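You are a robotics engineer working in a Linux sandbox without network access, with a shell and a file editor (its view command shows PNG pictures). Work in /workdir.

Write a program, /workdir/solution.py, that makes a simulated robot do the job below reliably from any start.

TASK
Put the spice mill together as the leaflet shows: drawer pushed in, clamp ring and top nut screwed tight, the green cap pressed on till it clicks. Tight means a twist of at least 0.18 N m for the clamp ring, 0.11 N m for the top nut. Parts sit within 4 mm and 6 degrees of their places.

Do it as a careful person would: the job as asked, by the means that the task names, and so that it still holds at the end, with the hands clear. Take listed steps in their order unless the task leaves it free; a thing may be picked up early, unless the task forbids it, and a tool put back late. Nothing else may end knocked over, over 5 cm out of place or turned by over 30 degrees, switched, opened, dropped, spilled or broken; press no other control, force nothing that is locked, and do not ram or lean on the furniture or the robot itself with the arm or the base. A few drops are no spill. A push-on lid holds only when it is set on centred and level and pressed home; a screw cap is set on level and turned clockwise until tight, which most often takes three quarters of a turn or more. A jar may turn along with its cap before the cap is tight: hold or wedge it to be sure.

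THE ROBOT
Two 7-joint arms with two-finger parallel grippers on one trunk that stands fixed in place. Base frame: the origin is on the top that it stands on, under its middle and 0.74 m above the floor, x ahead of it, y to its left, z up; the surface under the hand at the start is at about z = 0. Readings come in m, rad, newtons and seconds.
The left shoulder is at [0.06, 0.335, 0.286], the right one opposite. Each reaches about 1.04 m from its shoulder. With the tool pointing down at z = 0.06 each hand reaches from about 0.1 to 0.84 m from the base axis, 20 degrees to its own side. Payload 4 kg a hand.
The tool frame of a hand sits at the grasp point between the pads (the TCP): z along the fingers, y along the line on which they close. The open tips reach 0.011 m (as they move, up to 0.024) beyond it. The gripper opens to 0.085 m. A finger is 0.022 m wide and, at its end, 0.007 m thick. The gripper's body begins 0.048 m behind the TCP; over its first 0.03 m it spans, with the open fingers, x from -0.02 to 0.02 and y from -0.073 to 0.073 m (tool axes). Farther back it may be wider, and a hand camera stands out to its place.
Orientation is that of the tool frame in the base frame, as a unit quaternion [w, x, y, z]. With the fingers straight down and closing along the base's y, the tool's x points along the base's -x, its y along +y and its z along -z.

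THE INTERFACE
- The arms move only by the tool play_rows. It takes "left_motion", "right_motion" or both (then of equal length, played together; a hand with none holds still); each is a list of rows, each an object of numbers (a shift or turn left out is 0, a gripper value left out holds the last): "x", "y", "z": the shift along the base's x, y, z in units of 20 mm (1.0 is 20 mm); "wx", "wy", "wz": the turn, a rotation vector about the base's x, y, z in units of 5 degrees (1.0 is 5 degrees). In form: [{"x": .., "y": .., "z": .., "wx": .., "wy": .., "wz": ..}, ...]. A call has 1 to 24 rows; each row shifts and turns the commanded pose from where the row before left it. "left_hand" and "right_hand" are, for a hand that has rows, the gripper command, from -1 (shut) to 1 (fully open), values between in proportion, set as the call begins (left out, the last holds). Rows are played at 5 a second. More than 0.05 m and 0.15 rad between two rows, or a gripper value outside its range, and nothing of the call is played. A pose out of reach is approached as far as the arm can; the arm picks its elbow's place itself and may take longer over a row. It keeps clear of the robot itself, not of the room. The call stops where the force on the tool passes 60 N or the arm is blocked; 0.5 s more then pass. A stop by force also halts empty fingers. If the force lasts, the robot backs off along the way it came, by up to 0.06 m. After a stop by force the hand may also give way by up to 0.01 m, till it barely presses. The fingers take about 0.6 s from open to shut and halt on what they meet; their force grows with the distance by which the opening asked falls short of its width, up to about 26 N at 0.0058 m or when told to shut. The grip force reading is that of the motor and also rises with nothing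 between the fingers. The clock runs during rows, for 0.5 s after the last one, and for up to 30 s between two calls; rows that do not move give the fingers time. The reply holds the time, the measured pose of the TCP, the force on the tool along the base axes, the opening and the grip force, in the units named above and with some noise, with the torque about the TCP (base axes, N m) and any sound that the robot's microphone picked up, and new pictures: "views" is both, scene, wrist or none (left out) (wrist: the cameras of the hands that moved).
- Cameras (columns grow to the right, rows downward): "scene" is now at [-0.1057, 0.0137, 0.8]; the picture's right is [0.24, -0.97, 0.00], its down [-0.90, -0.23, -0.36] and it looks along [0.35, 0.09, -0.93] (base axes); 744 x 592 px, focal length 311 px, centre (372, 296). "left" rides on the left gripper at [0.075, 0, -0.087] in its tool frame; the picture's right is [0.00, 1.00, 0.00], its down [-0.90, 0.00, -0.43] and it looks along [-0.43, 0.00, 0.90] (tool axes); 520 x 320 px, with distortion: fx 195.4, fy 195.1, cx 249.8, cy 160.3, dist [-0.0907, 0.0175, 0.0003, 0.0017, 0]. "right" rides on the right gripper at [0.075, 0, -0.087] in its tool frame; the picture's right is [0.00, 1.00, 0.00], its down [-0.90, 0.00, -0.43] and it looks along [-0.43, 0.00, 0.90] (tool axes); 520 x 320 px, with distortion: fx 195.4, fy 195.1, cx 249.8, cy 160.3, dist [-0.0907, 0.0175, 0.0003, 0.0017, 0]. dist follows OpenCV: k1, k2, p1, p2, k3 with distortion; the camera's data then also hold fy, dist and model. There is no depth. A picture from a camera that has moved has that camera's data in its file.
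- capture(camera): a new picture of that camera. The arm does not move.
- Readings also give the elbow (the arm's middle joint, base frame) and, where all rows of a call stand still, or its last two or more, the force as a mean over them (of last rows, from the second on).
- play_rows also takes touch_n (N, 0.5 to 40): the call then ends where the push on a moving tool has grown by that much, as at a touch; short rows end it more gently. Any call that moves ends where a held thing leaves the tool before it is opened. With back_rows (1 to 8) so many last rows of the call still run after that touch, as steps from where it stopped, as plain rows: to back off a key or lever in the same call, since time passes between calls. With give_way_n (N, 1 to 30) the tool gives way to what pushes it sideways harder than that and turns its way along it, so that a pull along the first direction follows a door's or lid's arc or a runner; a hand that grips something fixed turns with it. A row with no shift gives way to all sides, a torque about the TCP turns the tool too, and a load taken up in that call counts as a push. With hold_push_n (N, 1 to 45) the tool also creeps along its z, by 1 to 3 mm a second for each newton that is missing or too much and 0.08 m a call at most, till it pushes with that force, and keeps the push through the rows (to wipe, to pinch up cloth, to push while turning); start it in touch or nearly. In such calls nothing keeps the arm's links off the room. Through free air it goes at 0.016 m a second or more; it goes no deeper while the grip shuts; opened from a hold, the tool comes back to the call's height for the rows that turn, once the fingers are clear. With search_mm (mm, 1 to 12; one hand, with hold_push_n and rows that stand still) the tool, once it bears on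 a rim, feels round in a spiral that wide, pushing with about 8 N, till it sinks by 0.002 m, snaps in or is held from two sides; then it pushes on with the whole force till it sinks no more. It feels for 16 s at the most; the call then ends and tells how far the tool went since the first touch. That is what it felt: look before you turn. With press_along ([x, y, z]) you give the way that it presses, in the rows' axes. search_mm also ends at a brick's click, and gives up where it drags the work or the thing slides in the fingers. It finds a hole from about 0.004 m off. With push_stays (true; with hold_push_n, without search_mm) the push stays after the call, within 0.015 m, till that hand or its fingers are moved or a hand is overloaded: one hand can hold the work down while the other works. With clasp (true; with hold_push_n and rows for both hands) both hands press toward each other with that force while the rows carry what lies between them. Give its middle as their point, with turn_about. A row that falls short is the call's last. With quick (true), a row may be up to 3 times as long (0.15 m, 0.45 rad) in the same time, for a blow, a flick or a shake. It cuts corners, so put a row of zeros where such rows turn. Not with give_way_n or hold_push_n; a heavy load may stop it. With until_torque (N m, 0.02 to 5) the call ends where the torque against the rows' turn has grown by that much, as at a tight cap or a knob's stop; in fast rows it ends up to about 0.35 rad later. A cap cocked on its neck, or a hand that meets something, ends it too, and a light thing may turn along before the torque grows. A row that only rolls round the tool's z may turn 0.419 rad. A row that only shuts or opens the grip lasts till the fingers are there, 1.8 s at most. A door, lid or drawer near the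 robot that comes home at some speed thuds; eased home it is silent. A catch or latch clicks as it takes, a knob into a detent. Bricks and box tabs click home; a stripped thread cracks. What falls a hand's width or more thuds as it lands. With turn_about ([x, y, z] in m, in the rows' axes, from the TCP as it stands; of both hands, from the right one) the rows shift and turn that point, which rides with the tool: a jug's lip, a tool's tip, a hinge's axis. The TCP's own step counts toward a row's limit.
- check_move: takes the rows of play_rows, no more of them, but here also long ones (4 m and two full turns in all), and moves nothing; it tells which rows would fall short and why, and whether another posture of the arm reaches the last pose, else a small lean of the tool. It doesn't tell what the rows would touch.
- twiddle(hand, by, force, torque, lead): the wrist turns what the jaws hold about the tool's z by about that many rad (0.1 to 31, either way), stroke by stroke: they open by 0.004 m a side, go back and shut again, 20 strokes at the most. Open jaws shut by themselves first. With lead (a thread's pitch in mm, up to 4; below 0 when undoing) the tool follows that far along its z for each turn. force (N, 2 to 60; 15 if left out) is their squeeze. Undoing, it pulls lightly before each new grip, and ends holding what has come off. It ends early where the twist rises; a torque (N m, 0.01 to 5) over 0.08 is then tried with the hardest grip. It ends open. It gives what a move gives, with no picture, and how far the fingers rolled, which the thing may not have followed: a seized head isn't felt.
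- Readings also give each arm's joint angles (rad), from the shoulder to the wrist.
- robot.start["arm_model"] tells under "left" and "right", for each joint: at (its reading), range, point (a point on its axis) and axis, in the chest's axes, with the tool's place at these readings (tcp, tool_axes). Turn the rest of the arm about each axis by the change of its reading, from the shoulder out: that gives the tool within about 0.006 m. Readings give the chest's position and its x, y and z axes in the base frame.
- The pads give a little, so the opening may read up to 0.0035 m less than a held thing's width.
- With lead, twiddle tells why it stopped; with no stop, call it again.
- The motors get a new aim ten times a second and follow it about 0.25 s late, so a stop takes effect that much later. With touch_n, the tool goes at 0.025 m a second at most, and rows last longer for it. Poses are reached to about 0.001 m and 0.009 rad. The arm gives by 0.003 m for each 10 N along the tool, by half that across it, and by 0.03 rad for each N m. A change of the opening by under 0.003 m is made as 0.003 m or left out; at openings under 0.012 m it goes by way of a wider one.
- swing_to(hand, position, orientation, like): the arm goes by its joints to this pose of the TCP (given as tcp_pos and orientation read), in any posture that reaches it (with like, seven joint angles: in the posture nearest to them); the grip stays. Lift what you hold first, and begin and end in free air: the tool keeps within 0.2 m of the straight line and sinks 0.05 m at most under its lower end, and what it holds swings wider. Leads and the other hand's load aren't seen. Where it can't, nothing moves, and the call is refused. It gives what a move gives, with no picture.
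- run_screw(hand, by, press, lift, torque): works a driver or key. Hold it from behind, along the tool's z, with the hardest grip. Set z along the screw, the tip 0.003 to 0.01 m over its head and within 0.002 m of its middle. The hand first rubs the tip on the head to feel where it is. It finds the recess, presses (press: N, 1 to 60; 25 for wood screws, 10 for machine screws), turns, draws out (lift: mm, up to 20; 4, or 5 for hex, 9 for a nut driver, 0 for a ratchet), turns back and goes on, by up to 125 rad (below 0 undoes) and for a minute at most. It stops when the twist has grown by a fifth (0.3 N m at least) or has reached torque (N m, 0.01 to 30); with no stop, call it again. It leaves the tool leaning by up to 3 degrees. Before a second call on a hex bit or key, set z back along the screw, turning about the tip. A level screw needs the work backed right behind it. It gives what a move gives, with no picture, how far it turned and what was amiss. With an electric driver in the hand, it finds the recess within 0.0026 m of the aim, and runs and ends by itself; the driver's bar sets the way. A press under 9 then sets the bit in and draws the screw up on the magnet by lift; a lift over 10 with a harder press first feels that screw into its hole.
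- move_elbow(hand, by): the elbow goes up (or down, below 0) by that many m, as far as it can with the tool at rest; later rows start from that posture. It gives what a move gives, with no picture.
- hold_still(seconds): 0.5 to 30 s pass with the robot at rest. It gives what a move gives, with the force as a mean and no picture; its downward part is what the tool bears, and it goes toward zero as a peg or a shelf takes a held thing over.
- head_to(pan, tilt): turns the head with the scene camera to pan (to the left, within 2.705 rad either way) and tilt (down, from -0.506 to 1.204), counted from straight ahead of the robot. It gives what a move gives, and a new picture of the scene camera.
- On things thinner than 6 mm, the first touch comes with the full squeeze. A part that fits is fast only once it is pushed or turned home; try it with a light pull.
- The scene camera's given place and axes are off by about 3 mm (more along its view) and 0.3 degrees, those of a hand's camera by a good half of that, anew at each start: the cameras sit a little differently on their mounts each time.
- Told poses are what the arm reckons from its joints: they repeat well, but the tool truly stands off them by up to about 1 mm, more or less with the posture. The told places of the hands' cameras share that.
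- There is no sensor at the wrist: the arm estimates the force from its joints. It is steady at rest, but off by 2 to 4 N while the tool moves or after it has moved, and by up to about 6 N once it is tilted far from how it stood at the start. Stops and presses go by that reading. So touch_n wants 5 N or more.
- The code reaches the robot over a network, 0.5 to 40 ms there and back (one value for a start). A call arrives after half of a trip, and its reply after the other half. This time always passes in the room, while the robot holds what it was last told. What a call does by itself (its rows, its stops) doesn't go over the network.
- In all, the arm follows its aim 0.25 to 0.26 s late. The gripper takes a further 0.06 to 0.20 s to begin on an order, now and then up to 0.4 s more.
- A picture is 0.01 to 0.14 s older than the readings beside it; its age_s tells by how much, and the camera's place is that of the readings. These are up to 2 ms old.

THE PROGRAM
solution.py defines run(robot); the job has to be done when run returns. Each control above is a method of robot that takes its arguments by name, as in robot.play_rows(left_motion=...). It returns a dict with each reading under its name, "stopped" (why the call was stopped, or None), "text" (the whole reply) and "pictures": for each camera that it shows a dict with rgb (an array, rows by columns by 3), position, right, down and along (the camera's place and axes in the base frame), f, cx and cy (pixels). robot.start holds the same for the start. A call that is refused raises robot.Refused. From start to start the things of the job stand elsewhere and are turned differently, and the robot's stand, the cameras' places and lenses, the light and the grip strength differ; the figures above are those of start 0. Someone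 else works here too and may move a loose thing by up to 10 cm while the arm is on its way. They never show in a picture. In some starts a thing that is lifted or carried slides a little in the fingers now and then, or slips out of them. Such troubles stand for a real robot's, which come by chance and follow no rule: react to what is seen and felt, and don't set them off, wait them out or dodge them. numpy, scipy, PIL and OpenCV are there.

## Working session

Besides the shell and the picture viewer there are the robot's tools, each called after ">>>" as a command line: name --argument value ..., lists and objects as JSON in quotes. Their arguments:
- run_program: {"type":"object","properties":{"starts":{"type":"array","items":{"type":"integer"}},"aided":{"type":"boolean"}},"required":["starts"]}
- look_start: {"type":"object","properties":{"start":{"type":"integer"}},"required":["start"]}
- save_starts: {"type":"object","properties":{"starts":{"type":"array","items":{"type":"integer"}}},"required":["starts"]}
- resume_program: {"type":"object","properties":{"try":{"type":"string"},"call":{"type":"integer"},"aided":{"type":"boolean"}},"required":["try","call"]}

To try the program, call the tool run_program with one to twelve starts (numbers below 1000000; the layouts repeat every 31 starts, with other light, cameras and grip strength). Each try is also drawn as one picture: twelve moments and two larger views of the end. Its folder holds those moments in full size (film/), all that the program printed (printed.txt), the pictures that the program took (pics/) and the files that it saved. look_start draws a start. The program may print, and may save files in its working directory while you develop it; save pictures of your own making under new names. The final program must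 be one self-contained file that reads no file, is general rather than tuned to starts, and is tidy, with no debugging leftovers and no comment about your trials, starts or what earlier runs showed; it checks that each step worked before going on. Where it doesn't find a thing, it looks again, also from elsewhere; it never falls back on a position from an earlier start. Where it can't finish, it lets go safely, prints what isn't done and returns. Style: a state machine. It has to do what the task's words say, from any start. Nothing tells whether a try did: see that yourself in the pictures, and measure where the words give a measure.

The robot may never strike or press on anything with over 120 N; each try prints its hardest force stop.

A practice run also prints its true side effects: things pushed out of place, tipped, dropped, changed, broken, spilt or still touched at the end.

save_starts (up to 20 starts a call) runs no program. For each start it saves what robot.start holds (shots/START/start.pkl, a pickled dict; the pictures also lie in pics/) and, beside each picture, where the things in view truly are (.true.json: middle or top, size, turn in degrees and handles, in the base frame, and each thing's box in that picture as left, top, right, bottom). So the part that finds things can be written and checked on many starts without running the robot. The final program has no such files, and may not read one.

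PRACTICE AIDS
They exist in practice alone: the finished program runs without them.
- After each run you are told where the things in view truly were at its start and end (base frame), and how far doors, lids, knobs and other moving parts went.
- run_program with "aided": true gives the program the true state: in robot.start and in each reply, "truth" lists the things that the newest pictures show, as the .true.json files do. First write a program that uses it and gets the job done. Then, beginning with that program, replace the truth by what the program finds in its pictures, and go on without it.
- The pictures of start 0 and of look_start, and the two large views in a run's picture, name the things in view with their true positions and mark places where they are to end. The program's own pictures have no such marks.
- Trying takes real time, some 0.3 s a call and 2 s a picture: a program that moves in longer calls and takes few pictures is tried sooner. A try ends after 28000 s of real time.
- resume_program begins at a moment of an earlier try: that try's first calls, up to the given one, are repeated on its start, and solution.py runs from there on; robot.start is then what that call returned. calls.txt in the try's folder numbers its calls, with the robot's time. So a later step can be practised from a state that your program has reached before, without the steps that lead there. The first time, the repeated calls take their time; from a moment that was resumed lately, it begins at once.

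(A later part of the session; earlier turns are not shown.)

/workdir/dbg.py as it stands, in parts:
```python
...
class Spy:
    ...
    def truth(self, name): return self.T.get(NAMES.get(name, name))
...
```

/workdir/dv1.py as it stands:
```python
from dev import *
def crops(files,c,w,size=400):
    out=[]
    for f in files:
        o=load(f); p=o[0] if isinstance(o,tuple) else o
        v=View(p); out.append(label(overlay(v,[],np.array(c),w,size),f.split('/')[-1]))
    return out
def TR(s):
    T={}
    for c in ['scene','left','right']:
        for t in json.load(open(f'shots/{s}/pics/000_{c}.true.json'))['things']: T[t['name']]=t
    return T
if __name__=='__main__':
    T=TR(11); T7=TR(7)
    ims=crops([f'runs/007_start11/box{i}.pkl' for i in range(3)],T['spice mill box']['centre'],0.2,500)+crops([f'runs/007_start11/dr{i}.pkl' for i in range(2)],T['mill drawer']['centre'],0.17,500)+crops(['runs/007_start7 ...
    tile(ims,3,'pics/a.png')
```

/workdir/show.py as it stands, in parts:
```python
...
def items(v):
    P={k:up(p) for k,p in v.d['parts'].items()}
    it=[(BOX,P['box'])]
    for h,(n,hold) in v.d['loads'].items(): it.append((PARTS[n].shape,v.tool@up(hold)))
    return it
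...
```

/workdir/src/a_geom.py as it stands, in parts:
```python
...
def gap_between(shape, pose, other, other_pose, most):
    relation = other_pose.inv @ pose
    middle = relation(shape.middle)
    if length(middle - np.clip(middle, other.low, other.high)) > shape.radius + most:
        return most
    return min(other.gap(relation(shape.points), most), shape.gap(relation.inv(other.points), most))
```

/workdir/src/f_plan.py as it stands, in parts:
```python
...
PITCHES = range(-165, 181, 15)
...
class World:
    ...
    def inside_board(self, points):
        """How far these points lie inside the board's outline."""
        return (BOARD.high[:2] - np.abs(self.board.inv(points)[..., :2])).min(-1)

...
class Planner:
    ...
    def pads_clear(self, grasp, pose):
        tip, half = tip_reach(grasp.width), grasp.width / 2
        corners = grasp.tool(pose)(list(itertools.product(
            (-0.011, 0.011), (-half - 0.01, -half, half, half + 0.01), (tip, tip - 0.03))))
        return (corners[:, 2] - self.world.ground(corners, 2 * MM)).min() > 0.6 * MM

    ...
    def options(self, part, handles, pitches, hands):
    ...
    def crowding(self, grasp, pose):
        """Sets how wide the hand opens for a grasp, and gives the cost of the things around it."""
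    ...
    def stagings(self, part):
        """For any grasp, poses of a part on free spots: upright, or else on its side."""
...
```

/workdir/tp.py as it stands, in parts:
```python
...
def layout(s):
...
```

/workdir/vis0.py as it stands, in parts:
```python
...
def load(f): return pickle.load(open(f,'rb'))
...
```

```bash
cd /workdir && cat src/j_*.py
```

```text
# ----------------------------------------------------------------------------
# Handling parts and fitting them (heights of a fit are given in mm above the seat)
# ----------------------------------------------------------------------------

THREAD_TRAVEL = 6
LIFT = 0.035
HOLD_MARGIN = 0.12


class Fitter(Scout):
    """Takes parts, moves them and puts them on the mill."""

    def __init__(self, robot):
        super().__init__(robot)
        self.doubts = []

    # ---- taking and setting down ----

    def close_on(self, grasp):
        """Closes a hand on a part; draws it back again if the part is not there."""
        hand, part = grasp.hand, grasp.part
        tool = grasp.tool(part.pose)
        self.travel(hand, tool.shifted(-Planner.APPROACH * tool.z), grasp.opening)
        if self.advance(hand, tool) < 2.5 * MM and not self.rig.grip(hand, 0) and grasp.held:
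            grasp.hold = grasp.hold.shifted(((hand.pose.inv @ part.pose).p - grasp.hold.p) * [1, 0, 1])
            return True
        self.back_off(hand, grasp.opening)
        return False

    def lift(self, grasp):
        grasp.hand.load = grasp
        if grasp.part is self.world.in_holder:
            self.world.in_holder = None
        self.slide(grasp.hand, grasp.hand.aim.shifted(LIFT * EZ))

    def see_hold(self, grasp, view):
        """Finds where a part sits between the fingers while it still stands; False if that is far from the aim."""
        part = grasp.part
        prior = freedom((2, 0.3, 0.2), (1 if grasp.handle.width < 7 else 0.1, 0.1, 0.1 if part.round else 2))
        fit = find_shape(part.shape, view.masked([]), [grasp.hold], grid(1, 12, 0, 0), prior, view.tool, margin=HOLD_MARGIN)
        astray = (fit.pose.p - grasp.hold.p) * EX
        if fit.support < PART_SEEN:
            return True
        if length(astray) > 3.5 * MM:
            return False
        trust = min(0.6, 2 * (fit.support - PART_SEEN))
        grasp.hold = fit.pose.shifted((trust - 1) * astray)
        return True

    def see_slide(self, grasp, view):
        """Notes it if a part has slid down between the fingers, or sags."""
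        part, hold, pads = grasp.part, grasp.hold, tip_reach(grasp.width) * EZ
        lever = level(hold(part.shape.middle))
        poses, prior, least = [hold], freedom((0.1, 0.3, 3), 0.1), 2.5 * MM
        if length(lever) > 0.012:
            poses = [hold.turned(about(np.cross(lever, EZ), sag), pads) for sag in range(-2, 13, 2)]
            prior, least = freedom((0.5, 0.5, 3), (3, 3, 0.1 if part.round else 1)), 1.5 * MM
        shifts = grid(1, 0, 0, 8) + 4 * MM * EZ
        fit = find_shape(part.shape, view.masked([]), poses, shifts, prior, view.tool, margin=HOLD_MARGIN)
        moved = np.linalg.norm(fit.pose(part.shape.points) - hold(part.shape.points), axis=1).max()
        if fit.support >= PART_SEEN and moved > least:
            grasp.hold = fit.pose

    def pick(self, part, goals=None):
        """Lifts a part in a grasp that it can be fitted with; stands it on a free spot first where that is needed."""
        doubted = False
        for _ in range(7):
            self.inspect(part)
            grasp = None
            if part.pose.tilt < 2 or part is self.world.in_holder:
                grasp, _ = self.planner.choose(part, part.fitting_handles, [0], goals)
            if grasp is None:
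                self.restage(part)
            elif self.close_on(grasp):
                if self.see_hold(grasp, self.look(grasp.hand, part)) or doubted:
                    self.lift(grasp)
                    return grasp
                self.back_off(grasp.hand, grasp.opening)
                doubted = True
        raise Mishap('the %s cannot be picked up' % part.name)

    def set_down(self, hand, goal):
        grasp = hand.load
        tool = grasp.tool(goal)
        self.travel(hand, tool.shifted(0.02 * EZ))
        if self.advance(hand, tool.shifted(-2 * MM * EZ), 7, 3 * MM) > 12 * MM:
            raise Mishap('something lies where the %s was to go' % grasp.part.name)
        hand.load = None
        self.world.note(grasp.part, goal)
        self.back_off(hand, grasp.opening)

    def move_part(self, part, goals):
        """Moves a part to one of the poses that `goals(grasp)` lists; clears a neighbour if there is no room."""
        for _ in range(4):
            grasp, goal = self.planner.choose(part, part.handles, PITCHES, goals)
            if grasp is None:
                self.clear_round(part)
            elif self.close_on(grasp):
                self.lift(grasp)
                self.set_down(grasp.hand, goal)
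                return
            self.inspect(part)
        raise Mishap('the %s cannot be moved' % part.name)

    def clear_round(self, part):
        """Moves the nearest loose part that can be taken away from this one."""
        world = self.world
        gaps = {other: gap_between(part.shape, part.pose, other.shape, other.pose, 0.06) for other in world.parts.values()
                if other.pose and not other.fitted and other not in (part, world.box, world.in_holder)}
        for other in sorted((other for other in gaps if gaps[other] < 0.06), key=gaps.get):
            self.inspect(other)
            grasp, goal = self.planner.choose(other, other.handles, PITCHES, self.planner.stagings(other))
            if grasp and self.close_on(grasp):
                self.lift(grasp)
                self.set_down(grasp.hand, goal)
                return
        raise Mishap('no grasp gets at the ' + part.name)

    def restage(self, part):
        self.move_part(part, self.planner.stagings(part))

    def put_back(self, hand):
        """Takes what a hand holds clear of the mill and sets it down."""
        grasp, world = hand.load, self.world
        part, pose = grasp.part, hand.pose @ grasp.hold
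        if world.box.pose and length(level(pose(part.shape.middle) - world.box.pose.p)) < 0.12:
            rise = world.mill_top() + 0.015 - pose(part.shape.points)[:, 2].min()
            self.slide(hand, hand.aim.shifted(max(rise, 0.01) * EZ), stride=0.008)
        if part.name == 'spindle':
            world.fixtures.pop('holder', None)
            world.in_holder = part
            goals = [(0, Pose(part.pose.p, about(EZ, yaw))) for yaw in range(0, 360, 30)]
        else:
            goals = self.planner.stagings(part)(grasp)
        goal = self.planner.easiest(grasp, goals)
        if goal is None:
            raise Mishap('there is no room to set the %s down' % part.name)
        self.set_down(hand, goal)

    def withdraw(self):
        """Empties both hands safely and parks them."""
        for hand in sorted(self.rig.hands, key=lambda hand: hand.load is not None):
            if hand.load and not hand.load.held:
                hand.load.part.pose, hand.load = None, None
            if hand.load:
                self.put_back(hand)
            elif self.world.way_room(hand, [hand.pose], hand.opening) < 0.02:
                self.back_off(hand, hand.opening + 8 * MM)
            self.park(hand)

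    # ---- the box and its drawer ----

    def place_box(self):
        """Has the box stand flat where both hands can work on it, and measures the cameras against it."""
        world, box = self.world, self.world.box
        self.inspect(box)
        self.find_front()
        site, blockers = self.planner.site()
        world.reserved = [(MILL_ROOM, site), (DRAWER_ROOM, site)]
        for part in blockers:
            self.inspect(part)
            self.restage(part)
        if site is not box.pose:
            self.move_part(box, lambda grasp: [(0, site)])
        for hand in self.rig.hands:
            self.calibrate(hand)
        box.fitted = True

    def insert_drawer(self):
        """Sets the drawer most of the way into the box."""
        world, drawer = self.world, self.world.parts['drawer']

        def before_box(out, rise):
            return world.seat(drawer) @ Pose([0, -out, rise * MM])

        grasp = self.pick(drawer, lambda grasp: [(0, before_box(DRAWER_OUT, 0))])
        hand = grasp.hand
        self.hover(grasp, lambda: grasp.tool(before_box(DRAWER_OUT, 70)))
        for rise in (3, 6, 0.5, 3):
            self.hover(grasp, lambda: grasp.tool(before_box(DRAWER_OUT, rise)))
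            start = grasp.tool(before_box(DRAWER_OUT, rise))
            self.slide(hand, start)
            self.advance(hand, grasp.tool(before_box(DRAWER_LEFT, rise)))
            self.see_mill(self.look(hand))
            if length(hand.pose(grasp.hold.p) - before_box(DRAWER_LEFT, rise).p) < 0.012:
                drawer.pose, drawer.fitted, hand.load = before_box(DRAWER_LEFT, 0), True, None
                self.back_off(hand, grasp.opening)
                return
            self.slide(hand, start)
        world.box.fitted = False
        raise Mishap('the drawer does not go into the box')

    def drawer_gap(self):
        """How far the drawer stands out."""
        world, drawer, view = self.world, self.world.parts['drawer'], None
        for _ in range(3):
            box = world.box.pose
            view = self.look_at(drawer, box([0, -0.05, 0.04]), 0.06, EZ - 0.7 * box.R[:, 1], view)
            if self.see_mill(view) and self.see_seated(view, drawer):
                return -world.seat(drawer).inv(drawer.pose.p)[1]
        raise Mishap('the drawer is not to be seen')

    def push_drawer(self):
        """Pushes the drawer home by its knob."""
        for _ in range(4):
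            gap = self.drawer_gap()
            if gap < 1.5 * MM:
                self.world.reserved = [(MILL_ROOM, self.world.box.pose)]
                return
            hand, start = self.planner.drawer_push(gap + 0.012)
            inward = self.world.box.pose.R[:, 1]
            self.travel(hand, start.shifted(0.03 * EZ), 0)
            if self.advance(hand, start) < 3 * MM:
                self.slide(hand, start.shifted((gap + 0.0135) * inward), stride=0.004)
                self.slide(hand, hand.aim.shifted(-0.015 * inward))
            self.back_off(hand, 0)
        raise Mishap('the drawer does not shut')

    # ---- parts that go on from above ----

    def hover(self, grasp, place):
        """Holds a part at `place()`, which goes by the mill, and sees both from there."""
        world, hand = self.world, grasp.hand
        for _ in range(4):
            self.travel(hand, place())
            if not grasp.held:
                raise Mishap('the %s slipped out of the fingers' % grasp.part.name)
            view = self.look(hand)
            if self.see_mill(view):
                for part in (world.parts['lid'], world.parts['crank']):
                    if part.fitted:
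                        self.see_seated(view, part)
                self.see_slide(grasp, view)
                if length(place().p - hand.aim.p) < 0.012:
                    return
            else:
                self.find_mill()
        raise Mishap('the mill does not stay in sight')

    def aim(self, grasp, entry):
        """Brings a part just over where it first may touch the mill; gives the tool's pose with the part seated."""
        world, hand, spin = self.world, grasp.hand, self.planner.spin(grasp)

        def seated():
            return grasp.tool(Pose(world.seat(grasp.part).p, spin))

        self.hover(grasp, lambda: lookout(seated(), entry))
        for height in (entry + 12, entry + 4):
            self.slide(hand, seated().shifted(height * MM * EZ))
        return seated()

    def put_on(self, part, entry, slack=3.5, rest=0, twist=0):
        """Lowers a part till it bears within `slack` of `rest`; gives the hand, which still holds it."""
        grasp = self.pick(part)
        hand = grasp.hand
        for dabs in (6, 15, 30, 30):
            seated = self.aim(grasp, entry)
            if self.feel_in(hand, seated.shifted(rest * MM * EZ), slack * MM, twist, dabs):
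                return hand
            self.slide(hand, hand.aim.shifted((seated.p[2] + (entry + 12) * MM - hand.aim.p[2]) * EZ), stride=0.008)
        raise Mishap('the %s does not go on' % part.name)

    def feel_in(self, hand, goal, slack, twist, dabs):
        """Lowers the load till it bears near the goal, and feels round for the hole wherever it bears earlier."""
        beyond = 4 * MM
        for _ in range(8):
            short = self.advance(hand, Pose([*hand.aim.p[:2], goal.p[2] - beyond], hand.aim.R), 5, 1.5 * MM) - beyond
            if short < MM - beyond:
                before = self.world.box.pose
                return self.see_mill(self.look(hand)) and length(self.world.box.pose.p - before.p) < 3 * MM
            if short < slack:
                return True
            if not self.peck(hand, goal, twist, dabs):
                break
        return False

    def peck(self, hand, seat, twist, dabs):
        """Dabs the load on a rim, each time where the hole is now likeliest, till it sinks."""
        steps = np.arange(-20, 21) * 0.2 * MM
        places = np.stack(np.meshgrid(steps, steps), -1)
        chance = (1 + ((places / [MM, 0.7 * MM]) ** 2).sum(-1) / 4) ** -3
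        rim, place, lag = hand.pose.p[2], np.zeros(2), level(hand.aim.p - hand.pose.p)
        axis = (seat @ hand.load.hold).p

        def pose(height, degrees):
            tool = Pose(level(seat([*place, 0])) + (rim + height * MM) * EZ, seat.R)
            return tool.turned(about(EZ, degrees), axis + tool.p - seat.p).shifted(lag)

        for k in range(dabs):
            turns = np.linspace(-twist, twist, 2 * twist // 7 + 1) * (-1) ** k
            lifted = hand.aim.shifted((rim + 2 * MM - hand.aim.p[2]) * EZ)
            way = [lifted] * 2 + hand.straight(lifted, pose(2.5, turns[0])) + [pose(2.5, turns[0]), pose(-0.5, turns[0])]
            expect_no_stop(self.rig.play({hand: way + [pose(-2.5, degrees) for degrees in turns]}))
            if hand.pose.p[2] < rim - 1.5 * MM:
                return True
            lagging = level(hand.aim.p - hand.pose.p)
            tried = place + (seat.R.T @ (lag - lagging))[:2]
            lag = (lag + lagging) / 2
            chance *= 1 - 0.9 * np.exp(-(np.linalg.norm(places - tried, axis=-1) / (0.55 * MM)) ** 4)
            place = places.reshape(-1, 2)[np.argmax(ndimage.gaussian_filter(chance, 1.8))]
        return False

    def settle(self, hand):
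        """Counts what a hand holds as seated on the mill."""
        grasp, hand.load = hand.load, None
        grasp.part.pose = Pose(self.world.seat(grasp.part).p, about(EZ, (hand.pose @ grasp.hold).yaw))
        grasp.part.fitted = True
        return grasp

    def leave(self, hand, part, opening):
        """Lets go of a part on the mill and makes sure by sight that it stays there."""
        world = self.world
        self.back_off(hand, opening, 0.03)
        tool = hand.aim if abs(hand.roll(hand.aim)) < 120 else Pose(hand.aim.p, hand.unrolled(hand.aim.p, -EZ))
        self.travel(hand, lookout(tool, max(0.0, world.mill_top() - tool.p[2]) / MM + 20))
        view = self.look(hand)
        for _ in range(2):
            if self.see_mill(view) and self.see_seated(view, part):
                return
            view = self.look_at(part, radius=0.06, unlike=view)
        seat, part.pose, part.fitted = part.pose, None, False
        self.survey(CLEAR)
        if part.pose:
            raise Mishap('the %s came off the mill' % part.name)
        part.pose, part.fitted = seat, True
        self.doubts.append('the %s was felt to go on, but could not be seen on its seat' % part.name)

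    def fit(self, part, **heights):
        hand = self.put_on(part, **heights)
        self.leave(hand, part, self.settle(hand).opening)

    def press_on(self, part, entry):
        """Presses a part home till it clicks."""
        snaps = self.rig.snaps
        hand = self.put_on(part, entry, rest=1)
        for force in (14, 20, 26):
            if self.rig.snaps == snaps:
                self.advance(hand, hand.aim.shifted(-15 * MM * EZ), force, MM)
        if self.rig.snaps == snaps:
            raise Mishap('the %s does not click' % part.name)
        self.leave(hand, part, self.settle(hand).opening)

    # ---- screwing ----

    def reach_for(self, part):
        """Sets a hand's open fingers round a part on the mill's axis."""
        self.find_mill()
        hand = min(self.rig.hands, key=lambda hand: length(hand.shoulder - part.middle)
                   + (self.planner.stop(self.rig.other(hand), part) is None))
        tool = self.planner.over(hand, part).shifted(THREAD_TRAVEL / 2 * MM * EZ)
        self.travel(hand, tool.shifted(Planner.APPROACH * EZ), part.handles[0].width * MM + SPARE)
        if self.advance(hand, tool) > 3 * MM:
            raise Mishap('the fingers do not get round the ' + part.name)
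        return hand

    def brace(self, hand, part):
        """Puts a hand's shut fingers in the way of the box or the crank, which would turn along with the part."""
        tool = self.planner.stop(hand, part)
        if tool:
            self.travel(hand, tool.shifted(-Planner.APPROACH * tool.z), 0, alone=False)
            if self.advance(hand, tool, 8) > 3 * MM:
                self.slide(hand, hand.aim.shifted(-2 * MM * tool.z))

    def tighten(self, part, lead, torque):
        """Screws a part down till the twist has twice reached this torque at the end of its thread."""
        hand = next((hand for hand in self.rig.hands if hand.load), None)
        if hand:
            self.settle(hand)
        else:
            hand = self.reach_for(part)
        other, axis = self.rig.other(hand), hand.pose.p
        if self.world.parts['crank'].fitted:
            self.see_crank(self.look(hand))
        self.brace(other, part)
        thread, tight = 2 * np.pi * THREAD_TRAVEL / lead, 0
        while tight < 2 and part.screwed < thread + 12:
            reply = self.rig.twiddle(hand, by=3 if tight else 9, force=20, torque=torque, lead=lead)
            part.screwed += abs(reply['fingers rolled'])
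            if reply['stopped'] and 'torque asked' not in reply['stopped']:
                raise Mishap(reply['stopped'])
            tight = tight + 1 if reply['stopped'] else 0
            self.slide(hand, Pose([*axis[:2], hand.aim.p[2]], frame(-EZ, hand.aim.R[:, 0])))
        if not other.resting:
            self.back_off(other, 0)
        if tight < 2 or part.screwed < 0.7 * thread:
            self.unscrew(hand, part, lead)
            raise Mishap('the %s does not run down its thread' % part.name)
        self.leave(hand, part, part.handles[0].width * MM + SPARE)

    def unscrew(self, hand, part, lead):
        """Takes a part off its thread again and keeps it in the fingers."""
        handle, left = part.handles[0], part.screwed + 3
        while left > 1:
            rolled = abs(self.rig.twiddle(hand, by=-min(left, 12), force=20, lead=-lead)['fingers rolled'])
            left = 0 if hand.opening < handle.width * MM + 2 * MM or rolled < 1 else left - rolled
        expect_no_stop(self.rig.grip(hand, 0))
        part.fitted, part.screwed = False, 0.0
        hand.load = Grasp(part, handle, hand, holds(handle, frame(-EZ, EX), 0)[0], 0, handle.width * MM + SPARE)

    # ---- the crank's place ----

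    def crank_error(self):
        """How far the crank has to turn to point as the leaflet shows it."""
        world, crank, view = self.world, self.world.parts['crank'], None
        for _ in range(3):
            view = self.look_at(crank, world.seat(crank).p, 0.07, unlike=view)
            if self.see_mill(view) and self.see_crank(view):
                return wrap(world.box.pose.yaw - crank.pose.yaw)
        raise Mishap('the crank is not to be seen')

    def turn_crank(self):
        """Leads the crank round by its knob, loosely between the fingers, and centres it by shutting them."""
        width = self.world.parts['knob'].handles[0].width * MM
        for _ in range(5):
            error = self.crank_error()
            if abs(error) < 2:
                return
            hand, way = self.planner.crank_way(error)
            self.travel(hand, way[0].shifted(Planner.APPROACH * EZ), width + 0.012)
            if self.advance(hand, way[0]) < 3 * MM:
                expect_no_stop(self.rig.play({hand: way}, {hand: width + 4 * MM}))
                expect_no_stop(self.rig.grip(hand, width - MM))
                self.world.turn_crank(way[-1].yaw - way[0].yaw)
            self.back_off(hand, width + 0.012)
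        raise Mishap('the crank does not stay in its place')


def lookout(tool, height):
    """A pose from which the hand's camera sees what was between the fingers, from 30 mm over this height."""
    return tool.shifted((height + 30) * MM * EZ - 0.035 * unit(level(tool.R[:, 0])))
```

```bash
cd /workdir && cat dbg.py rv.py sub.py both
```

```text
# ---- development only ----
import pickle, time, os, re, traceback
np.set_printoptions(precision=1, suppress=True, linewidth=200)
NAMES = {'box': 'spice mill box', 'drawer': 'mill drawer', 'spindle': 'mill spindle', 'hopper': 'mill hopper', 'lid': 'hopper lid', 'crank': 'mill crank', 'knob': 'crank knob', 'cap': 'knob cap'}
def save(name, obj): pickle.dump(obj, open(name + '.pkl', 'wb'))
def pp(p): return None if p is None else (p.p, p.R)
def up(t): return None if t is None else Pose(*t)
def log(*a):
    with open('log.txt', 'a') as f: print(*a, file=f)
class Spy:
    def __init__(self, robot):
        self.r = robot; self.n = 0; self.t0 = time.time(); self.T = {}; self.Refused = robot.Refused; self.start = dict(robot.start); self.note(robot.start); self.last = robot.start
    def note(self, o):
        for t in o.get('truth') or []: self.T[t['name']] = t
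    def __getattr__(self, k):
        def f(**a):
            o = getattr(self.r, k)(**a); self.n += 1; self.note(o); self.last = o
            with open('joints.txt', 'a') as out:
                for h in ('left', 'right'):
                    if h + '_motion' in a or a.get('hand') == h:
                        print(self.n, o['time'], int(time.time() - self.t0), k[:4], h[0], len(a.get(h + '_motion', ())), np.array(o[h + '_tcp_pos']) * 1e3, np.round(np.degrees(o[h + '_joint angles'])).astype(int), np.array(o[h + '_contact_force']), o[h + '_opening'], self.said()[:150], file=out)
            s = self.said()
            if s and 'as much as was asked' not in s and k != 'head_to' or 'heard' in s: log('  #%d said:' % self.n, s[:200])
            return o
        return f
    def truth(self, name): return self.T.get(NAMES.get(name, name))
    def said(self):
        return ' | '.join(l for l in self.last['text'].splitlines() if not re.match(r'(left|right)_|(left|right) joints allow|chest|head pan|time:|truth|picture', l))[:600]
def snapshot(w):
    s = w.rig.robot; W = w.world
    return dict(n=s.n, T=dict(s.T), arm_model=s.start['arm_model'], board=pp(W.board), fixtures={k: pp(v[1]) for k, v in W.fixtures.items()},
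        clutter=W.clutter and [b.span for b in W.clutter.solids], reserved=[pp(r[1]) for r in W.reserved], in_holder=bool(W.in_holder), open=[x.name for x in w.open],
        parts={k: (pp(p.pose), p.fitted, p.screwed) for k, p in W.parts.items()},
        hands={h.name: (pp(h.mount), pp(h.aim), h.white, h.load and (h.load.part.name, h.load.part.handles.index(h.load.handle), pp(h.load.hold), h.load.pitch, h.load.opening), pp(h.pose), h.opening) for h in w.rig.hands})
def revive(w, d):
    W = w.world; W.board = up(d['board'])
    for k, v in d['fixtures'].items(): W.fixtures[k] = ({'leaflet': LEAFLET, 'holder': HOLDER}.get(k, POST), up(v))
    W.clutter = d['clutter'] and Shape(*[Block(*(s / MM)) for s in d['clutter']]); W.reserved = list(zip((MILL_ROOM, DRAWER_ROOM), map(up, d['reserved']))); W.in_holder = W.parts['spindle'] if d['in_holder'] else None
    for k, (p, f, sc) in d['parts'].items(): W.parts[k].pose = up(p); W.parts[k].fitted = f; W.parts[k].screwed = sc
    for h in w.rig.hands:
        m, a, h.white, l, pose, h.opening = d['hands'][h.name]; h.mount = up(m); h.aim = up(a); h.pose = up(pose); h.load = None
        if l: p = W.parts[l[0]]; h.load = Grasp(p, p.handles[l[1]], h, up(l[2]), l[3], l[4])
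    w.open = [State[x] for x in d['open']]
def resumed(robot, path):
    d = pickle.load(open(path, 'rb')); s = Spy(robot); s.start['arm_model'] = d['arm_model']; s.n = d['n']; s.T = {**d['T'], **s.T}
    w = Dev(s); revive(w, d); return w
class Dev(Job):
    stop_at = None; skip = ()
    def __init__(w, robot):
        Job.__init__(w, robot); w.s = robot; look = w.rig.look; w.depth = 0
        def kept(hand):
            v = look(hand); v.n = w.s.n
            save('v%03d' % w.s.n, dict(rgb=np.clip(v.rgb * 64, 0, 65535).astype(np.uint16), camera=pp(v.camera), tool=pp(v.tool), focal=v.focal, centre=v.centre, dist=v.dist, clear=np.packbits(v.clear), hand=hand.name, world=snapshot(w)))
            return v
        w.rig.look = kept
    def err(w, part, pose=None):
        t = w.s.truth(part.name); pose = pose or part.pose
        if pose is None: return 'LOST'
        own = 'at %s tilt %d' % (np.round(pose(part.shape.middle) * 1e3).astype(int), round(pose.tilt))
        if not t: return own
        return own + '/%d err %s%s' % (t['tilt'], (pose(part.shape.middle) - t['centre']) * 1e3, '' if part.round else ' yaw %.1f' % wrap(pose.yaw - t['yaw']))
    def say(w, *a): log('  #%d t%d' % (w.s.n, w.rig.reply['time']), *a)
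    def next_state(w, state):
        if state.name == w.stop_at: return State.DONE
        if state.name in w.skip:
            h = next(h for h in w.rig.hands if h.load); g = w.settle(h); g.part.pose = g.part.pose.shifted(0.006 * EZ); w.leave(h, g.part, g.opening); w.open.remove(state); return w.open[0]
        save('mark_%03d_%s' % (w.s.n, state.name), snapshot(w)); log('STATE', state.name, 'call', w.s.n, 't', w.rig.reply['time'], 'real', int(time.time() - w.s.t0))
        n = sum(w.mishaps.values()); nxt = Job.next_state(w, state)
        if sum(w.mishaps.values()) > n: log('MISHAP in', state.name, 'call', w.s.n)
        return nxt
    def survey(w, *a):
        Job.survey(w, *a)
        for p in w.world.parts.values():
            if not p.fitted: log('    ', p.name, w.err(p))
    def inspect(w, p):
        FITS.clear()
        try: Job.inspect(w, p)
        finally: w.say('inspect', p.name, w.err(p), 'q', ' '.join(FITS))
    def find_front(w): Job.find_front(w); w.say('front', w.err(w.world.box))
    def calibrate(w, h): Job.calibrate(w, h); w.say('calib', h.name, (h.mount.p - MOUNT.p) * 1e3, w.err(w.world.box))
    def close_on(w, g):
        r = Job.close_on(w, g); w.say('close_on', g.part.name, g.hand.name, 'pitch', g.pitch, 'open %.0f' % (g.opening * 1e3), 'now %.1f' % (g.hand.opening * 1e3), r); return r
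    def set_down(w, h, goal):
        p = h.load.part; Job.set_down(w, h, goal); w.say('set_down', p.name, np.round(p.middle * 1e3), 'tilt %d' % p.pose.tilt)
    def see_hold(w, g, v, *a):
        m = g.part.shape.middle; b = g.hold; FITS.clear(); r = Job.see_hold(w, g, v, *a)
        w.say('hold', g.part.name, r, 'seen', (LAST[0].pose(m) - b(m))[:1] * 1e3, 'change', (g.hold(m) - b(m)) * 1e3, np.degrees(turn_between(b.R, g.hold.R)), FITS, w.err(g.part, v.tool @ g.hold)); return r
    def see_slide(w, g, v):
        m = g.part.shape.middle; b = g.hold; FITS.clear(); Job.see_slide(w, g, v)
        w.say('slide', g.part.name, 'change' if b is not g.hold else 'kept', (LAST[0].pose(m) - b(m)) * 1e3, np.degrees(turn_between(b.R, LAST[0].pose.R)), FITS, w.err(g.part, v.tool @ g.hold))
    def brace(w, h, p): Job.brace(w, h, p); w.say('brace', h.name, w.world.box.pose.inv(h.pose.p) * 1e3, h.pose.z, 'F', h.force)
    def see_mill(w, v):
        b = w.world.box.pose; FITS.clear(); r = Job.see_mill(w, v); w.say('mill', r, FITS, 'moved', (w.world.box.pose.p - b.p)[:2] * 1e3, w.err(w.world.box)); return r
    def see_fitted(w, v, p, *a):
        FITS.clear(); r = Job.see_fitted(w, v, p, *a); w.say('seated', p.name, r, FITS, w.err(p)); return r
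    def feel_in(w, h, goal, *a):
        r = Job.feel_in(w, h, goal, *a); w.say('feel_in', r, goal.inv(h.pose.p) * [1e3, 1e3, -1e3], 'F', h.force); return r
    def peck(w, h, seat, *a):
        n = w.s.n; z = h.pose.p[2] - seat.p[2]; r = Job.peck(w, h, seat, *a); w.say('peck', r, 'at %.1f' % (z * 1e3), 'x', w.s.n - n, seat.inv(h.pose.p)[:2] * 1e3); return r
FITS = []; LAST = [0]
def _spy():
    global find_shape
    fs, best, init = find_shape, Search.best, Mishap.__init__
    def find_shape(*a, **k): f = LAST[0] = fs(*a, **k); FITS.append('%.2f/%d' % (f.support, f.samples)); return f
    def b(self, spots): f = best(self, spots); FITS.append('%.2f(t%d)' % (f.support, f.pose.tilt if f.pose else -1)); return f
    Search.best = b
    def i(self, *a): init(self, *a); log('  RAISE', *a)
    Mishap.__init__ = i
_spy()
def run(robot):
    w = Dev(Spy(robot)); w.stop_at = STOP; w.skip = SKIP; go(w)
def go(w):
    state = w.open[0]
    while state not in (State.DONE, State.FAILED): state = w.next_state(state)
    if state is State.FAILED: w.give_up()
    log('END', state.name, w.doubts, 't', w.rig.reply['time'], 'real', int(time.time() - w.s.t0)); print(state.name, w.doubts)
STOP = None; SKIP = ()
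"""offline replay of a kept view: w,v,hand = replay(run, n)"""
import glob,pickle,json,sys,time,os
from PIL import Image
_d=open('/workdir/dbg.py').read().replace("open('log.txt', 'a')","open('/dev/stdout', 'a')")
exec(compile(''.join(open(f).read() for f in sorted(glob.glob('/workdir/src/[a-y]_*.py')))+_d,'all.py','exec'))
from vis0 import tile,load
_s=open('/workdir/dev.py').read(); exec(_s[_s.index('def overlay'):])
class Fake:
    Refused=KeyError
    def __init__(s): s.start=load('/workdir/shots/0/start.pkl')
def rundir(r): return glob.glob('/workdir/runs/%s*'%r)[0]
def world(d):
    for h in d["hands"].values(): pass
    f=Fake(); f.start['arm_model']=d['arm_model']; s=Spy(f); s.T=d['T']; s.n=d['n']; w=Dev(s); revive(w,d); return w
def replay(r,n):
    v=kept('%s/v%03d'%(rundir(r),n)); w=world(v.d['world']); return w,v,getattr(w.rig,v.d['hand'])
def marked(r,n): return world(load(glob.glob('%s/mark_%03d_*'%(rundir(r),n))[0]))
def views(r): return sorted(int(f[-7:-4]) for f in glob.glob(rundir(r)+'/v*.pkl'))
def sub(path, *pairs):
    s=open(path).read()
    for a,b in pairs:
        assert s.count(a)==1,(path,a,s.count(a))
        s=s.replace(a,b)
    open(path,'w').write(s)
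#!/bin/sh
export OMP_NUM_THREADS=1 OPENBLAS_NUM_THREADS=1
python3 $1 $2 > /tmp/o1 2>&1 & python3 $1 $3 > /tmp/o2 2>&1; wait; cat /tmp/o1 /tmp/o2
```

```bash
cd /workdir && cp -r src bak/06 && cat > t.py <<'E'
from tp import *
for s,n in eval(sys.argv[1]):
    w=layout(s); W=w.world; P=w.planner; p=W.parts[n]
    print('layout',s,n,w.s.truth(n), 'inside',W.inside_board(p.middle))
    gaps={o.name:round(1e3*gap_between(p.shape,p.pose,o.shape,o.pose,0.06)) for o in W.parts.values() if o is not p and o.pose}
    print('  near',{k:v for k,v in gaps.items() if v<60})
    opts=P.options(p,p.handles,PITCHES,w.rig.hands)
    from collections import Counter
    c=Counter(); 
    goals=P.stagings(p)
    for cost,gs in opts:
        g=[g for g in gs if P.pads_clear(g,p.pose)]
        k=(gs[0].pitch,)
        if not g: c[k+('pads',)]+=1; continue
        cr=P.crowding(g[0],p.pose)
        if not np.isfinite(cr): c[k+('crowd',)]+=1; continue
        G=goals(g[0])
        if not G: c[k+('nogoal',)]+=1; continue
        c[k+('ok',)]+=1
    print('  ',sorted(c.items()))
E
./both t.py "[(0,'cap'),(2,'top nut')]" "[(12,'cap'),(13,'cap')]"
```

```text
Traceback (most recent call last):
  File "/workdir/t.py", line 2, in <module>
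    for s,n in eval(sys.argv[1]):
               ~~~~^^^^^^^^^^^^^
  File "<string>", line 1
    [(0,'cap'),(2,'top
                  ^
SyntaxError: unterminated string literal (detected at line 1)
layout 12 cap {'name': 'knob cap', 'centre': [0.141, -0.207, 0.008], 'size': [0.016, 0.016, 0.013], 'yaw': -90.0, 'tilt': 90, 'foot_top_z': [-0.002, 0.017]} inside -0.00899999999999998
  near {}
   [((-150, 'crowd'), 2), ((-150, 'pads'), 3), ((-135, 'crowd'), 2), ((-135, 'pads'), 4), ((-120, 'crowd'), 2), ((-120, 'pads'), 3), ((-105, 'crowd'), 1), ((-105, 'pads'), 3), ((-90, 'crowd'), 1), ((-90, 'ok'), 2), ((-75, 'ok'), 1), ((-75, 'pads'), 2), ((75, 'ok'), 1), ((75, 'pads'), 2), ((90, 'crowd'), 1), ((90, 'ok'), 2), ((105, 'crowd'), 1), ((105, 'pads'), 3), ((120, 'crowd'), 1), ((120, 'pads'), 3), ((135, 'crowd'), 1), ((135, 'pads'), 2), ((150, 'crowd'), 1), ((150, 'pads'), 1)]
layout 13 cap {'name': 'knob cap', 'centre': [0.163, -0.216, 0.008], 'size': [0.016, 0.016, 0.013], 'yaw': 80.0, 'tilt': 134, 'foot_top_z': [-0.003, 0.019]} inside -0.037000000000000005
  near {}
   [((-150, 'crowd'), 1), ((-150, 'ok'), 2), ((-150, 'pads'), 2), ((-135, 'crowd'), 2), ((-135, 'ok'), 4), ((-120, 'crowd'), 1), ((-120, 'ok'), 5), ((-105, 'ok'), 2), ((-105, 'pads'), 2), ((-90, 'ok'), 2), ((-90, 'pads'), 1), ((-75, 'crowd'), 1), ((-75, 'pads'), 1), ((75, 'crowd'), 4), ((75, 'pads'), 3), ((90, 'crowd'), 4), ((90, 'ok'), 1), ((90, 'pads'), 3), ((105, 'ok'), 4), ((105, 'pads'), 2), ((120, 'ok'), 6), ((135, 'crowd'), 2), ((135, 'ok'), 4), ((150, 'crowd'), 1), ((150, 'ok'), 2), ((150, 'pads'), 2)]
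```

```bash
cd /workdir && cat > both <<'E'
#!/bin/sh
export OMP_NUM_THREADS=1 OPENBLAS_NUM_THREADS=1
python3 $1 "$2" > /tmp/o1 2>&1 & python3 $1 "$3" > /tmp/o2 2>&1; wait; cat /tmp/o1 /tmp/o2
E
./both t.py "[(0,'cap')]" "[(2,'top nut')]"; python3 - <<'E'
import json
for s in range(16):
    T={}
    for c in ['scene','left','right']:
        for t in json.load(open(f'shots/{s}/pics/000_{c}.true.json'))['things']: T[t['name']]=t
    print(s,[(k,t['centre'],t['tilt']) for k,t in T.items() if t.get('tilt',0)>1 and 'leaflet' not in k])
E
```

```text
layout 0 cap {'name': 'knob cap', 'centre': [0.167, -0.113, 0.007], 'size': [0.016, 0.016, 0.013], 'yaw': 119.0, 'tilt': 180, 'foot_top_z': [0.0, 0.013], 'box': [230, -2, 239, 8]} inside -0.033
  near {'crank': 56}
   [((-165, 'crowd'), 8), ((-165, 'nogoal'), 18), ((-150, 'crowd'), 7), ((-150, 'ok'), 10), ((-135, 'crowd'), 4), ((-135, 'ok'), 8), ((-120, 'crowd'), 6), ((-120, 'ok'), 5), ((120, 'crowd'), 19), ((135, 'crowd'), 14), ((135, 'ok'), 7), ((150, 'crowd'), 10), ((150, 'ok'), 17), ((165, 'crowd'), 9), ((165, 'nogoal'), 23), ((180, 'nogoal'), 19)]
layout 2 top nut {'name': 'top nut', 'centre': [0.139, -0.272, 0.014], 'size': [0.028, 0.028, 0.017], 'yaw': 89.0, 'tilt': 90, 'foot_top_z': [-0.003, 0.03]} inside -0.010999999999999954
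  near {'knob': 58}
   [((-105, 'crowd'), 3), ((-90, 'crowd'), 2), ((-75, 'crowd'), 2), ((-60, 'ok'), 2), ((-45, 'crowd'), 1), ((-45, 'ok'), 1), ((-30, 'crowd'), 1), ((30, 'crowd'), 4), ((45, 'crowd'), 4), ((45, 'ok'), 1), ((60, 'ok'), 3), ((75, 'crowd'), 2), ((90, 'crowd'), 2), ((105, 'crowd'), 3)]
0 [('spice mill box', [0.162, 0.051, 0.049], 6), ('mill hopper', [0.495, -0.066, 0.031], 18), ('knob cap', [0.167, -0.113, 0.007], 180)]
1 [('mill crank', [0.166, -0.347, 0.03], 10)]
2 [('mill hopper', [0.45, -0.11, 0.03], 16), ('crank knob', [0.207, -0.331, 0.013], 90), ('top nut', [0.139, -0.272, 0.014], 90)]
3 [('mill hopper', [0.501, -0.048, 0.03], 15)]
4 [('clamp ring', [0.181, 0.204, 0.015], 16)]
5 [('mill hopper', [0.5, -0.017, 0.03], 16), ('crank knob', [0.218, -0.286, 0.013], 90), ('top nut', [0.188, -0.069, 0.015], 33)]
6 [('mill hopper', [0.493, -0.029, 0.032], 20)]
7 [('mill crank', [0.168, -0.042, 0.03], 10)]
8 []
9 [('mill crank', [0.181, -0.203, 0.031], 12), ('clamp ring', [0.175, 0.128, 0.014], 14)]
10 []
11 [('mill hopper', [0.496, 0.044, 0.031], 18)]
12 [('knob cap', [0.141, -0.207, 0.008], 90)]
13 [('spice mill box', [0.191, 0.119, 0.052], 8), ('burr ring', [0.189, 0.405, 0.018], 29), ('mill hopper', [0.505, -0.055, 0.03], 14), ('knob cap', [0.163, -0.216, 0.008], 134)]
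14 [('spice mill box', [0.162, 0.14, 0.049], 7)]
15 [('mill hopper', [0.44, -0.175, 0.033], 22)]
```

```bash
cd /workdir && grep -n "holds(\|\.choose(\|pads_clear\|dislike\|\.options(\|stagings\|in_holder\|'holder'" src/*.py | grep -v "^src/f_plan.*def "; cat sv.py; ls runs runs/028_start33 | head -100; cat dev.py | head -80
```

```text
src/f_plan.py:27:        self.in_holder = self.parts['spindle']
src/f_plan.py:45:        if part is self.in_holder:
src/f_plan.py:46:            self.fixtures['holder'] = (HOLDER, pose)
src/f_plan.py:102:        fixtures = [thing for name, thing in self.fixtures.items() if name != 'holder' or without is not self.in_holder]
src/f_plan.py:251:                poses = holds(handle, R, pitch)
src/f_plan.py:262:        for cost, grasps in self.options(part, handles, pitches, hands or self.world.rig.hands):
src/f_plan.py:265:            cost += dislike(grasps[0]) if dislike else 0
src/f_plan.py:266:            grasps = [grasp for grasp in grasps if self.pads_clear(grasp, part.pose)]
src/f_plan.py:276:                grasp = next((grasp for grasp in grasps if self.pads_clear(grasp, goal)), None)
src/g_find.py:67:        if part is world.in_holder:
src/i_scout.py:42:        slant = 25 if subject is world.in_holder else 0
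src/i_scout.py:133:        may_lean = abs(world.inside_board(part.middle)) < part.shape.radius or part is world.in_holder
src/j_fit.py:34:        if grasp.part is self.world.in_holder:
src/j_fit.py:35:            self.world.in_holder = None
src/j_fit.py:72:            if part.pose.tilt < 2 or part is self.world.in_holder:
src/j_fit.py:73:                grasp, _ = self.planner.choose(part, part.fitting_handles, [0], goals)
src/j_fit.py:97:            grasp, goal = self.planner.choose(part, part.handles, PITCHES, goals)
src/j_fit.py:111:                if other.pose and not other.fitted and other not in (part, world.box, world.in_holder)}
src/j_fit.py:114:            grasp, goal = self.planner.choose(other, other.handles, PITCHES, self.planner.stagings(other))
src/j_fit.py:122:        self.move_part(part, self.planner.stagings(part))
src/j_fit.py:132:            world.fixtures.pop('holder', None)
src/j_fit.py:133:            world.in_holder = part
src/j_fit.py:136:            goals = self.planner.stagings(part)(grasp)
src/j_fit.py:400:        hand.load = Grasp(part, handle, hand, holds(handle, frame(-EZ, EX), 0)[0], 0, handle.width * MM + SPARE)
from dv1 import *
NAMES = {'box': 'spice mill box', 'drawer': 'mill drawer', 'spindle': 'mill spindle', 'hopper': 'mill hopper', 'lid': 'hopper lid', 'crank': 'mill crank', 'knob': 'crank knob', 'cap': 'knob cap'}
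def survey8(s):
    vs=[];T=TR(s)
    for h in('left','right'):
        for k in range(4):
            p,o=load(f'runs/008_start{s}/sv{k}{h}.pkl'); v=View(p); v.name=f'{s}{h[0]}{k}'; v.hand=h
            tool=Pose(o[h+'_tcp_pos'],told_camera(p).R@MOUNT.R.T); v.tool=tool
            v.mask([tool(b.corners) for b in gripper(.085).solids if b.span[2,1]>-0.065]); vs.append(v)
            for t in o.get('truth') or []: T[t['name']]=t
    p,o=load(f'runs/008_start{s}/scene.pkl'); sc=View(p); sc.name='scene'
    return vs,sc,T
def survey10(s):
    d=glob.glob(f'runs/*_start{s}/T0.pkl')[0][:-7]; vs=[]
    for h in('left','right'):
        for k in range(5): v=kept(f'{d}/sv{k}{h}'); v.hand=h; vs.append(v)
    return vs,kept(d+'/scene'),load(d+'/T0.pkl')
def data(s): return survey8(s) if s<31 else survey10(s)
def tpose(t,shape):
    R=about(EZ,t['yaw']); return Pose(np.array(t['centre'])-R@shape.middle,R)
class FakeRig:
    def __init__(s):
        st=load('shots/0/start.pkl'); s.left,s.right=s.hands=Hand('left',st),Hand('right',st)
    def other(s,h): return s.right if h is s.left else s.left
def setup(s):
    vs,sc,T=data(s); W=World(FakeRig()); W.board=find_board(sc).pose; W.fixtures['leaflet']=(LEAFLET,find_leaflet(sc,W.board).pose)
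    W.board=fit_shape(BOARD,W.board,vs,freedom((10,10,.1),(.01,.01,1)),(8,5,3,2,1.2)).pose
    for h in('left','right'):
        w=board_white([v for v in vs if v.hand==h],W.board)
        for v in vs:
            if v.hand==h: v.white=w
    return vs,T,W
runs:
002_start1
003_start0
004_start0
005_start0
006_start11
006_start13
007_start0
007_start11
007_start7
008_start0
008_start1
008_start13
008_start2
008_start5
008_start7
009_start10
009_start5
010_start10
011_start10
012_start10
013_start10
014_start10
015_start10
016_start10
017_start10
018_start10
019_start10
020_start10
021_start10
022_start10
023_start10
024_start10
025_start10
026_start10
027_start10
028_start31
028_start33
028_start35
028_start36
028_start40
028_start43
028_start44
028_start45
029_start2
029_start8
030_start41
030_start5
031_start10
032_start11
032_start3

runs/028_start33:
T0.pkl
calls.txt
cu_cap0.pkl
cu_crank0.pkl
cu_hopper0.pkl
cu_hopper1.pkl
cu_knob0.pkl
cu_knob1.pkl
film
film.png
joints.txt
pics
printed.txt
scene.pkl
solution.py
sv0left.pkl
sv0right.pkl
sv1left.pkl
sv1right.pkl
sv2left.pkl
sv2right.pkl
sv3left.pkl
sv3right.pkl
sv4left.pkl
sv4right.pkl
import glob,pickle,json,sys,time,os
from PIL import Image
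_src=''.join(open(f).read() for f in sorted(glob.glob('/workdir/src/[a-y]_*.py')))
exec(compile(_src,'all.py','exec'))
np.set_printoptions(precision=2,suppress=True,linewidth=200)
from vis0 import tile,load,loadpic
def q2R(q): return Rotation.from_quat([q[1],q[2],q[3],q[0]]).as_matrix()
def overlay(view,items,c=None,w=None,size=400,gamma=0.7,col=(0,255,0)):
    c=items[0][1](items[0][0].middle) if c is None else c; w=w or items[0][0].radius*2.3
    uv=view.pixels(c); half=w/view.metres_per_pixel(c)/2/max(0.5,unit(c-view.camera.p)@view.camera.z); k=size/2/half
    M=np.array([[k,0,size/2-k*uv[0]],[0,k,size/2-k*uv[1]]])
    im=cv2.warpAffine(view.rgb,M,(size,size),flags=cv2.INTER_CUBIC); im=np.clip(im,0,255); im=(255*(im/max(60,np.percentile(im,99.5))).clip(0,1)**gamma).astype(np.uint8).copy()
    for sh,pose in items:
        P,T=view.edges(sh,pose,pitch=2)
        for u in view.pixels(pose(P))*k+M[:,2]: cv2.circle(im,(int(u[0]*16),int(u[1]*16)),12,col,-1,cv2.LINE_AA,4)
    return im
def label(im,t): cv2.putText(im,str(t),(3,14),0,0.45,(0,0,0),3); cv2.putText(im,str(t),(3,14),0,0.45,(255,255,0),1); return im
def up(t): return None if t is None else Pose(*t)
def kept(f):
    d=load(f if f.endswith('.pkl') else f+'.pkl'); v=View.__new__(View)
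    v.rgb=d['rgb'].astype(np.float32)/(64 if 'world' in d else 1); v.directions=edge_directions(v.rgb); v.light=v.rgb**GAMMA; v.size=np.array(v.rgb.shape[1::-1]); v.camera=up(d['camera']); v.tool=up(d['tool']); v.focal=d['focal']; v.centre=d['centre']; v.dist=d['dist']
    v.clear=np.unpackbits(d['clear'])[:v.size.prod()].reshape(v.rgb.shape[:2]).astype(bool); v.screens=[]; v.likenesses={}; v.white=d['world']['hands'][d['hand']][2] if 'world' in d else np.full(3,200.); v.d=d; v.name=f.split('/')[-1].replace('.pkl','')
    return v
PARTS={p.name:p for p in mill_parts()}
def full(v,items=(),gamma=0.7,k=1.5):
    im=cv2.resize((255*(v.rgb/255).clip(0,1)**gamma).astype(np.uint8),None,fx=k,fy=k,interpolation=cv2.INTER_CUBIC)
    for sh,pose in items:
        P,T=v.edges(sh,pose,pitch=2.5)
        for u in (v.pixels(pose(P))+.5)*k-.5: cv2.circle(im,(int(u[0]*16),int(u[1]*16)),9,(0,255,0),-1,cv2.LINE_AA,4)
    return label(im,getattr(v,'name',''))
```

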